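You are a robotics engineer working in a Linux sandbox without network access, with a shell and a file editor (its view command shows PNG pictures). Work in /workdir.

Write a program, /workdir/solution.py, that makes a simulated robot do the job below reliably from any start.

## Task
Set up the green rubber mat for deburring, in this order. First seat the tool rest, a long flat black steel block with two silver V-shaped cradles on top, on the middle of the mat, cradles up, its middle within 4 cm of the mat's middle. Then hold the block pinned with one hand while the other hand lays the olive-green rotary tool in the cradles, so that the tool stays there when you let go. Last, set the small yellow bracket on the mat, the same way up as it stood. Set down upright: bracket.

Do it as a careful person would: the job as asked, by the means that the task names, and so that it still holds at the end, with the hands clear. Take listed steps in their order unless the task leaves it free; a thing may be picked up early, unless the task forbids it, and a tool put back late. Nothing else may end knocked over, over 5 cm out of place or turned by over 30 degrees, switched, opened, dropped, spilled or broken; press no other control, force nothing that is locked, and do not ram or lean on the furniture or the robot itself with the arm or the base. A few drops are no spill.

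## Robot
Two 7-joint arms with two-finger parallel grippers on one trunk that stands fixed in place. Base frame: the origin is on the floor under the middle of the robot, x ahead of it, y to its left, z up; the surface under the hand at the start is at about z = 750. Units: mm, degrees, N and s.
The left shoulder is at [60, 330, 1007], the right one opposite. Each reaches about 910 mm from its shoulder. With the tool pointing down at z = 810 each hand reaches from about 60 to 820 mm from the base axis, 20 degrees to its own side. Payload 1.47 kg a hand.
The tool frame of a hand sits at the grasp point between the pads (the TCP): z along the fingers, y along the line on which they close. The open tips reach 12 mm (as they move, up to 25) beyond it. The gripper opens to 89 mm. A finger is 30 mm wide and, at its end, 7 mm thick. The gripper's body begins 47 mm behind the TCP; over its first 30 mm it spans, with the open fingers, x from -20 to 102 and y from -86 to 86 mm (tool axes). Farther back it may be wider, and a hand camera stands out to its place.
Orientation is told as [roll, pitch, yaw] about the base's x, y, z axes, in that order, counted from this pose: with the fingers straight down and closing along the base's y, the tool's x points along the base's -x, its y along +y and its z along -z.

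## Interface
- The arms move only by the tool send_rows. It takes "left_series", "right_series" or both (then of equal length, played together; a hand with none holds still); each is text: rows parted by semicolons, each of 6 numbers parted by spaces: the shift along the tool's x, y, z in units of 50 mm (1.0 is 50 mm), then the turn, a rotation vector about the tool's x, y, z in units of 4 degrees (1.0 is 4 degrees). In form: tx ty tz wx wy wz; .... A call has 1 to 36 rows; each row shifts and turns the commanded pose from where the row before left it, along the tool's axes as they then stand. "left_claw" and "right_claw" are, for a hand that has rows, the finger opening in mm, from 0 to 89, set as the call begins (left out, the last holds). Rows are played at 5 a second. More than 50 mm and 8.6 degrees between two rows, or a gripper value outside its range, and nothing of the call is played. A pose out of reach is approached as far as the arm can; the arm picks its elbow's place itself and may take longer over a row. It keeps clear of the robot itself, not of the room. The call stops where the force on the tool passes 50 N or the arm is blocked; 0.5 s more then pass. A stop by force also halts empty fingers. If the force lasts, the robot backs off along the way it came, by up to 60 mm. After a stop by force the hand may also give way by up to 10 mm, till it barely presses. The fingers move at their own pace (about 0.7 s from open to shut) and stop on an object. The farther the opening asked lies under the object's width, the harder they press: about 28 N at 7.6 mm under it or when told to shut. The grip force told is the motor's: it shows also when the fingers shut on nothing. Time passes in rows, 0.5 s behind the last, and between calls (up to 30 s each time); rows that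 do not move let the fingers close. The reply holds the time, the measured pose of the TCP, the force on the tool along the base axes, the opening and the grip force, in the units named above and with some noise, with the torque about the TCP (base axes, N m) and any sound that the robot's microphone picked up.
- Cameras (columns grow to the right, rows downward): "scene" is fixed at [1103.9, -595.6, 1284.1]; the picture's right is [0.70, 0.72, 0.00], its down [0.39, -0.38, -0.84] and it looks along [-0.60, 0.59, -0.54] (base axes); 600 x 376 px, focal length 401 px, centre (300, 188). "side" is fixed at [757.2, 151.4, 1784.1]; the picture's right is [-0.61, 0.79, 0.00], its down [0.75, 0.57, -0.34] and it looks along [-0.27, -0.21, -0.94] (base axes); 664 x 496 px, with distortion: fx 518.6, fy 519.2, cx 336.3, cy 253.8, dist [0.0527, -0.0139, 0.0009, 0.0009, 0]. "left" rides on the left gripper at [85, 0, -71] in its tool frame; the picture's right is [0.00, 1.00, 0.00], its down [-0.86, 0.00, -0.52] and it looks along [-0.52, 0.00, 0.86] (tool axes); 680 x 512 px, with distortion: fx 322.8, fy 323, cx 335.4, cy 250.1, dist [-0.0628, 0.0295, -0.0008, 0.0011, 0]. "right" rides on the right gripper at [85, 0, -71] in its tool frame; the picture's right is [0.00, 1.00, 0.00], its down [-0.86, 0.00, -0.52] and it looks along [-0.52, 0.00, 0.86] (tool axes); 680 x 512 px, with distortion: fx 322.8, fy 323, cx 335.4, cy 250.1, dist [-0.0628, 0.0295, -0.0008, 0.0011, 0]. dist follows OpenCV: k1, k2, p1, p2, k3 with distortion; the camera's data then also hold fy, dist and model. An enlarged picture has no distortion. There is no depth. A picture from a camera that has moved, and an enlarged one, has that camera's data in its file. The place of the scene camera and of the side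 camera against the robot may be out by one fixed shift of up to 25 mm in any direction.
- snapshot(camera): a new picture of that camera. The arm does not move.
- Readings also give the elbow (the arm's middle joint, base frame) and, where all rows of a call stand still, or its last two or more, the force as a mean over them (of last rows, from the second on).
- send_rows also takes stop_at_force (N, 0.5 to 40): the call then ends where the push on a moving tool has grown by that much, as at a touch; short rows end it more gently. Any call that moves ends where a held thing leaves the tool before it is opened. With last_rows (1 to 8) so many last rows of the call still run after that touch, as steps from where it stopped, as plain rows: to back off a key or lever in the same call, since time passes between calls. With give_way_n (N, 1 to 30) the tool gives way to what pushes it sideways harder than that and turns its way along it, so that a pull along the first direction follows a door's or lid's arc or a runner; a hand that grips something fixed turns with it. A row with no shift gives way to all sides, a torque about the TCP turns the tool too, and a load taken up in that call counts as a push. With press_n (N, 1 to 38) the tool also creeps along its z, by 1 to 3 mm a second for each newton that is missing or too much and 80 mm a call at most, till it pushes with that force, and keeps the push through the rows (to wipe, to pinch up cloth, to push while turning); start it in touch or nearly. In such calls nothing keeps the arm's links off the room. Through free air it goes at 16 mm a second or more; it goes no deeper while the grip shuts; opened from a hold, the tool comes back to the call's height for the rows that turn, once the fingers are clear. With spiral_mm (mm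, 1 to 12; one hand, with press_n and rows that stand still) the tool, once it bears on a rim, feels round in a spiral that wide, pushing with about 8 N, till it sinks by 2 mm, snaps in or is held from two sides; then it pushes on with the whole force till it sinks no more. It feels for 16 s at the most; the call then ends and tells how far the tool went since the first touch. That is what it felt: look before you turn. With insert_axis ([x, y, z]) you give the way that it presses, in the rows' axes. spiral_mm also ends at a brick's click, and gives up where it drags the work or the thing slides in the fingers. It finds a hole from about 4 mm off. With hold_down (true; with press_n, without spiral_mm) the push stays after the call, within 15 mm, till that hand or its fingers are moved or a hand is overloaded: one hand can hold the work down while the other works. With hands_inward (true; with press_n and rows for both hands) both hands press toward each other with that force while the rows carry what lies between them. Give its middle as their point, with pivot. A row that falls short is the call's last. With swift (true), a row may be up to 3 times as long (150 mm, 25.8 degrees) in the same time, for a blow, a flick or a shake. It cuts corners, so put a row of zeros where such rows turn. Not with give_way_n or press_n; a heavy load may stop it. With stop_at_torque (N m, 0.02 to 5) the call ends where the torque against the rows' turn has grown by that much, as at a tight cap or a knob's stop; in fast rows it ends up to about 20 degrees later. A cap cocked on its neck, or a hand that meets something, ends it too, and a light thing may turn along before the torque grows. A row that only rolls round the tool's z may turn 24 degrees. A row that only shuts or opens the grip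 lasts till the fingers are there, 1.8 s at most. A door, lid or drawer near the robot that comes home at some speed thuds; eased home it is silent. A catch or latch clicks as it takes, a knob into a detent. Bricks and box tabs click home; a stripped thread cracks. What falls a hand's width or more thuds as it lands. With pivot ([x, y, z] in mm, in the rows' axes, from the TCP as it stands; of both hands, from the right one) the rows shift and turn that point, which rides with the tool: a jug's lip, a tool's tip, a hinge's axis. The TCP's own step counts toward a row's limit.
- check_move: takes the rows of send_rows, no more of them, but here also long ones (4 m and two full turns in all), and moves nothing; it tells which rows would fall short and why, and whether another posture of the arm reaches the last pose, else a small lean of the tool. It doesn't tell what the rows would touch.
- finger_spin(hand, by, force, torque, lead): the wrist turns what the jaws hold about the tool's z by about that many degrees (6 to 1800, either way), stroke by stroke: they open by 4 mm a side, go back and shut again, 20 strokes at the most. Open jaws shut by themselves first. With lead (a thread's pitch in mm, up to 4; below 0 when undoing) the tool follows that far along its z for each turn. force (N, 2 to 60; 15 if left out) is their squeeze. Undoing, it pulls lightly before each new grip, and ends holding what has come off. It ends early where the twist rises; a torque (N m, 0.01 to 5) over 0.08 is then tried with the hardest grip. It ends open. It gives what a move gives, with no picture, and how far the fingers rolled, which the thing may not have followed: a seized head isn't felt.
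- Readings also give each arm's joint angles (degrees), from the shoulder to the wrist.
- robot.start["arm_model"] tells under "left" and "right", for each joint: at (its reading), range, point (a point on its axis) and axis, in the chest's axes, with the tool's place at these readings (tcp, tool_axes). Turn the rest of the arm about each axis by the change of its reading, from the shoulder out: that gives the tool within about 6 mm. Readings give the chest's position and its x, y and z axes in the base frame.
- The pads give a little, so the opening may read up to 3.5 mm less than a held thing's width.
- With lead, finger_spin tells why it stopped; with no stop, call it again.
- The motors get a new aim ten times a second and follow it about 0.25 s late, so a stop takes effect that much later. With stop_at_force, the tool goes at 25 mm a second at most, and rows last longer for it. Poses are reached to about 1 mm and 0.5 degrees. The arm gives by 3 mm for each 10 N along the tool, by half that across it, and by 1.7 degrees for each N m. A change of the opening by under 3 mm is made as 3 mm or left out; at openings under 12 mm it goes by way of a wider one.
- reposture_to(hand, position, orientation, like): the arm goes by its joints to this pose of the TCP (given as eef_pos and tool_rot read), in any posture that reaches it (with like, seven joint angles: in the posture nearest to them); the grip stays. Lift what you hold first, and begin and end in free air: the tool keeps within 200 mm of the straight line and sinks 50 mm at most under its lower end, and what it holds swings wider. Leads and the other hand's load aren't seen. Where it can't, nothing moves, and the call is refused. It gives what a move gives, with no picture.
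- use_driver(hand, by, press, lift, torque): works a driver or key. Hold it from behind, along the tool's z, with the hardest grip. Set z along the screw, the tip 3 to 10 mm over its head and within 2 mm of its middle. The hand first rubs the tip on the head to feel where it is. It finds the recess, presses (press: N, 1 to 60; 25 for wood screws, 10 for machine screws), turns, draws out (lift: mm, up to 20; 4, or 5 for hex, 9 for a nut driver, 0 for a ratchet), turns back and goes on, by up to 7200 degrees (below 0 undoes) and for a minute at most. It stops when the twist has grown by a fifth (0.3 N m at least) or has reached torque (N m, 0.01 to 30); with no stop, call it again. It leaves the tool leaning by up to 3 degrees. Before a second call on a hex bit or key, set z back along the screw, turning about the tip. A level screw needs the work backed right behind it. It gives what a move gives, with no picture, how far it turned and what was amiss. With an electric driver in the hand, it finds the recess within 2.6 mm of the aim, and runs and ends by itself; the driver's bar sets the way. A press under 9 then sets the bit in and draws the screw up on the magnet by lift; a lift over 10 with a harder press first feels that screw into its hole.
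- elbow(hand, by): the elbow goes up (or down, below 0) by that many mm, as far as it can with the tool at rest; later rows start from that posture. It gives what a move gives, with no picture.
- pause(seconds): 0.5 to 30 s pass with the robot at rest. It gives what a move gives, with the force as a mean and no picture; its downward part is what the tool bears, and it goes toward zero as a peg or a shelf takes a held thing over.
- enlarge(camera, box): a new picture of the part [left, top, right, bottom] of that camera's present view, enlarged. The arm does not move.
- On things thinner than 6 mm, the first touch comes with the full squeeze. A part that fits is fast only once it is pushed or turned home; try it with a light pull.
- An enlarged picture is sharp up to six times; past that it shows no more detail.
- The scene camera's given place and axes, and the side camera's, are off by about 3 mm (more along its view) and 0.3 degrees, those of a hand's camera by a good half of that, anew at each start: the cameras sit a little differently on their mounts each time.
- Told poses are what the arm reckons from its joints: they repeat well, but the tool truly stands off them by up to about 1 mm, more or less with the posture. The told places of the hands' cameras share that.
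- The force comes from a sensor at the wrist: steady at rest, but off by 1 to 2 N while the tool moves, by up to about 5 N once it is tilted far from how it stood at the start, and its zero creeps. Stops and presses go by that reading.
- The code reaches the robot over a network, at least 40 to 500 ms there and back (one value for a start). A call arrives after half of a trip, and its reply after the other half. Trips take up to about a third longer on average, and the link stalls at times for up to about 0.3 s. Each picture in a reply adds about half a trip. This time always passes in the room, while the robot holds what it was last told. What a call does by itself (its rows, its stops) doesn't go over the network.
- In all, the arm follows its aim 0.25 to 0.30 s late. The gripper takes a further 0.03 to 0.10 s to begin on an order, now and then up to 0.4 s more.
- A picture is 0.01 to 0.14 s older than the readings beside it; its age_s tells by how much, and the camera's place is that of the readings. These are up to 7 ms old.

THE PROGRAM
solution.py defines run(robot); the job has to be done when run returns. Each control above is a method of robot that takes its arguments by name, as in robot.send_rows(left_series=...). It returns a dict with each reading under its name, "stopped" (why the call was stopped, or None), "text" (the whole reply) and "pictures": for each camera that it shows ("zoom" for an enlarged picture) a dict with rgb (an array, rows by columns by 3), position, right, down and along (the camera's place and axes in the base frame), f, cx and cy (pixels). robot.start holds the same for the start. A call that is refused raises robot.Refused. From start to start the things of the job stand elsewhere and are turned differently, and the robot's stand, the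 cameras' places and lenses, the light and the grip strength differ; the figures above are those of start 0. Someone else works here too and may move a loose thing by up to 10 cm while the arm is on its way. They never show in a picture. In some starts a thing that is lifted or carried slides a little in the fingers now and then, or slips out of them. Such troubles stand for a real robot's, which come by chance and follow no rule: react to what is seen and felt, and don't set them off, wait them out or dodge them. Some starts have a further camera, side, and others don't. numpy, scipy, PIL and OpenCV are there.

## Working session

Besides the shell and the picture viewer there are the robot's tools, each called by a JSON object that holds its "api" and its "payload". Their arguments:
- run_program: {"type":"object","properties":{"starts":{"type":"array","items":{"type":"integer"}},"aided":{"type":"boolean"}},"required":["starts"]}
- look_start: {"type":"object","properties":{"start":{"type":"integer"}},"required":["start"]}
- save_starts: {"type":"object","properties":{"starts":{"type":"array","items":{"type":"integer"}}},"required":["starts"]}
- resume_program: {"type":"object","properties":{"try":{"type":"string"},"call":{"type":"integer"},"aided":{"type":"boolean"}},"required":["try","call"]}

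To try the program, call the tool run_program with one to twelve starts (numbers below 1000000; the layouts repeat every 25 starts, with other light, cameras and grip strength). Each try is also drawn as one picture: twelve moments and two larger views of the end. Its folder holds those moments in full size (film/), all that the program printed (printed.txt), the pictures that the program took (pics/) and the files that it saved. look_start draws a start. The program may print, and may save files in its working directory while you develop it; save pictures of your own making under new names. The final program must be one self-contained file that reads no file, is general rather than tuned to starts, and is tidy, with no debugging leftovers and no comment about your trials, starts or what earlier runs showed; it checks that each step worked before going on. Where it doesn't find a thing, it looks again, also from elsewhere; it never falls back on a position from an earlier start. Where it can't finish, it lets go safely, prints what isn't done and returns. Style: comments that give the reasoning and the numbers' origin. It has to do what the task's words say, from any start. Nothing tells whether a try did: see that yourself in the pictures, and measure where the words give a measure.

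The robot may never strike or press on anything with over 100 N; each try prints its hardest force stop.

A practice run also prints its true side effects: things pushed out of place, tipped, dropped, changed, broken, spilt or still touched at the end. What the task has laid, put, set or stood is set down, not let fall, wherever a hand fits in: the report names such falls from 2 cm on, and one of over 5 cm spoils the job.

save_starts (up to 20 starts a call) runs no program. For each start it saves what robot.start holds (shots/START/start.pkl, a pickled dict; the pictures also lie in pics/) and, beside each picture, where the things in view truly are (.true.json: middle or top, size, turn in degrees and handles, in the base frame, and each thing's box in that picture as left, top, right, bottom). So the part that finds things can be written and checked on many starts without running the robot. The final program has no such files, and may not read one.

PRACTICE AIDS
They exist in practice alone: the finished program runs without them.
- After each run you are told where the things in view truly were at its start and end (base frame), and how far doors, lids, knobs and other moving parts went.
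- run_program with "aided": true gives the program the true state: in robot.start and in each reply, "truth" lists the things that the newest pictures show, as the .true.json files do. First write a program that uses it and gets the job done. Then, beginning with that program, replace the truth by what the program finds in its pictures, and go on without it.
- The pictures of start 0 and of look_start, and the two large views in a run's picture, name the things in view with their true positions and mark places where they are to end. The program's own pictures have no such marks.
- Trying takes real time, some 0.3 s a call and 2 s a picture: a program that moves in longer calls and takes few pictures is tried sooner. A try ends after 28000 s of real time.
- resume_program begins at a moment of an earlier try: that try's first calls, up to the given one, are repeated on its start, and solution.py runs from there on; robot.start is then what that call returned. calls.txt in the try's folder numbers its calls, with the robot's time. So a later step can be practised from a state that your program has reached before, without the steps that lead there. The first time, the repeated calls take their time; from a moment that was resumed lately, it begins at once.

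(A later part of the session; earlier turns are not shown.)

View /workdir/runs/032_start359/film.png

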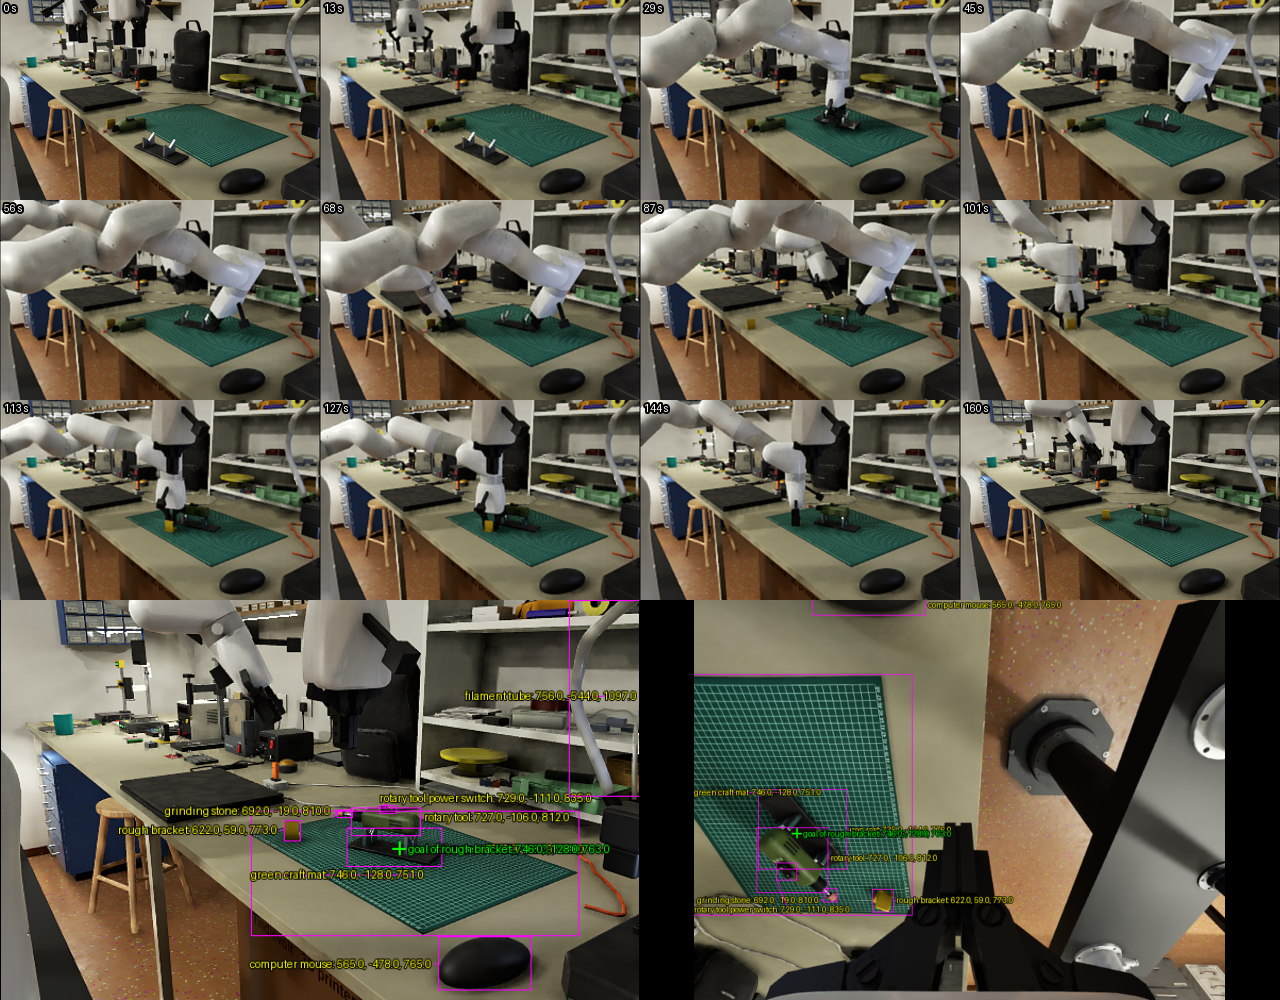

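```bash
cd /workdir && md5sum solution.py good_v2.py runs/032_start513/solution.py; n=0; s=0; o=0; for d in runs/028_* runs/029_* runs/030_* runs/032_*; do n=$((n+1)); cmp -s $d/solution.py solution.py || echo "differs $d"; grep -q "^Done" $d/printed.txt || echo "not done $d"; grep -q "^Setback" $d/printed.txt && s=$((s+1)); grep -q -E "left the tool|stand at 0" $d/printed.txt && o=$((o+1)); done; echo "tries $n, with setbacks $s, with a thing lost from the fingers $o"; cat runs/028_*/printed.txt runs/029_*/printed.txt runs/030_*/printed.txt runs/032_*/printed.txt | grep Setback | sed -E 's/row [0-9]+/row N/' | cut -c1-75 | sort | uniq -c; grep -n -i -E "truth|open\(|pickle|imwrite|TODO|debug" solution.py; awk 'length>120' solution.py | wc -l
```

```text
56ddccd67ab96689c591d9b0fc4a600d  solution.py
56ddccd67ab96689c591d9b0fc4a600d  good_v2.py
56ddccd67ab96689c591d9b0fc4a600d  runs/032_start513/solution.py
tries 35, with setbacks 13, with a thing lost from the fingers 11
      6 Setback: stopped in row N (left hand): the held thing left the tool; the co
     16 Setback: stopped in row N (right hand): the held thing left the tool; the c
      1 Setback: the right fingers stand at 0 mm, not 60
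      3 Setback: the rotary tool has slid too far in the fingers
0
```

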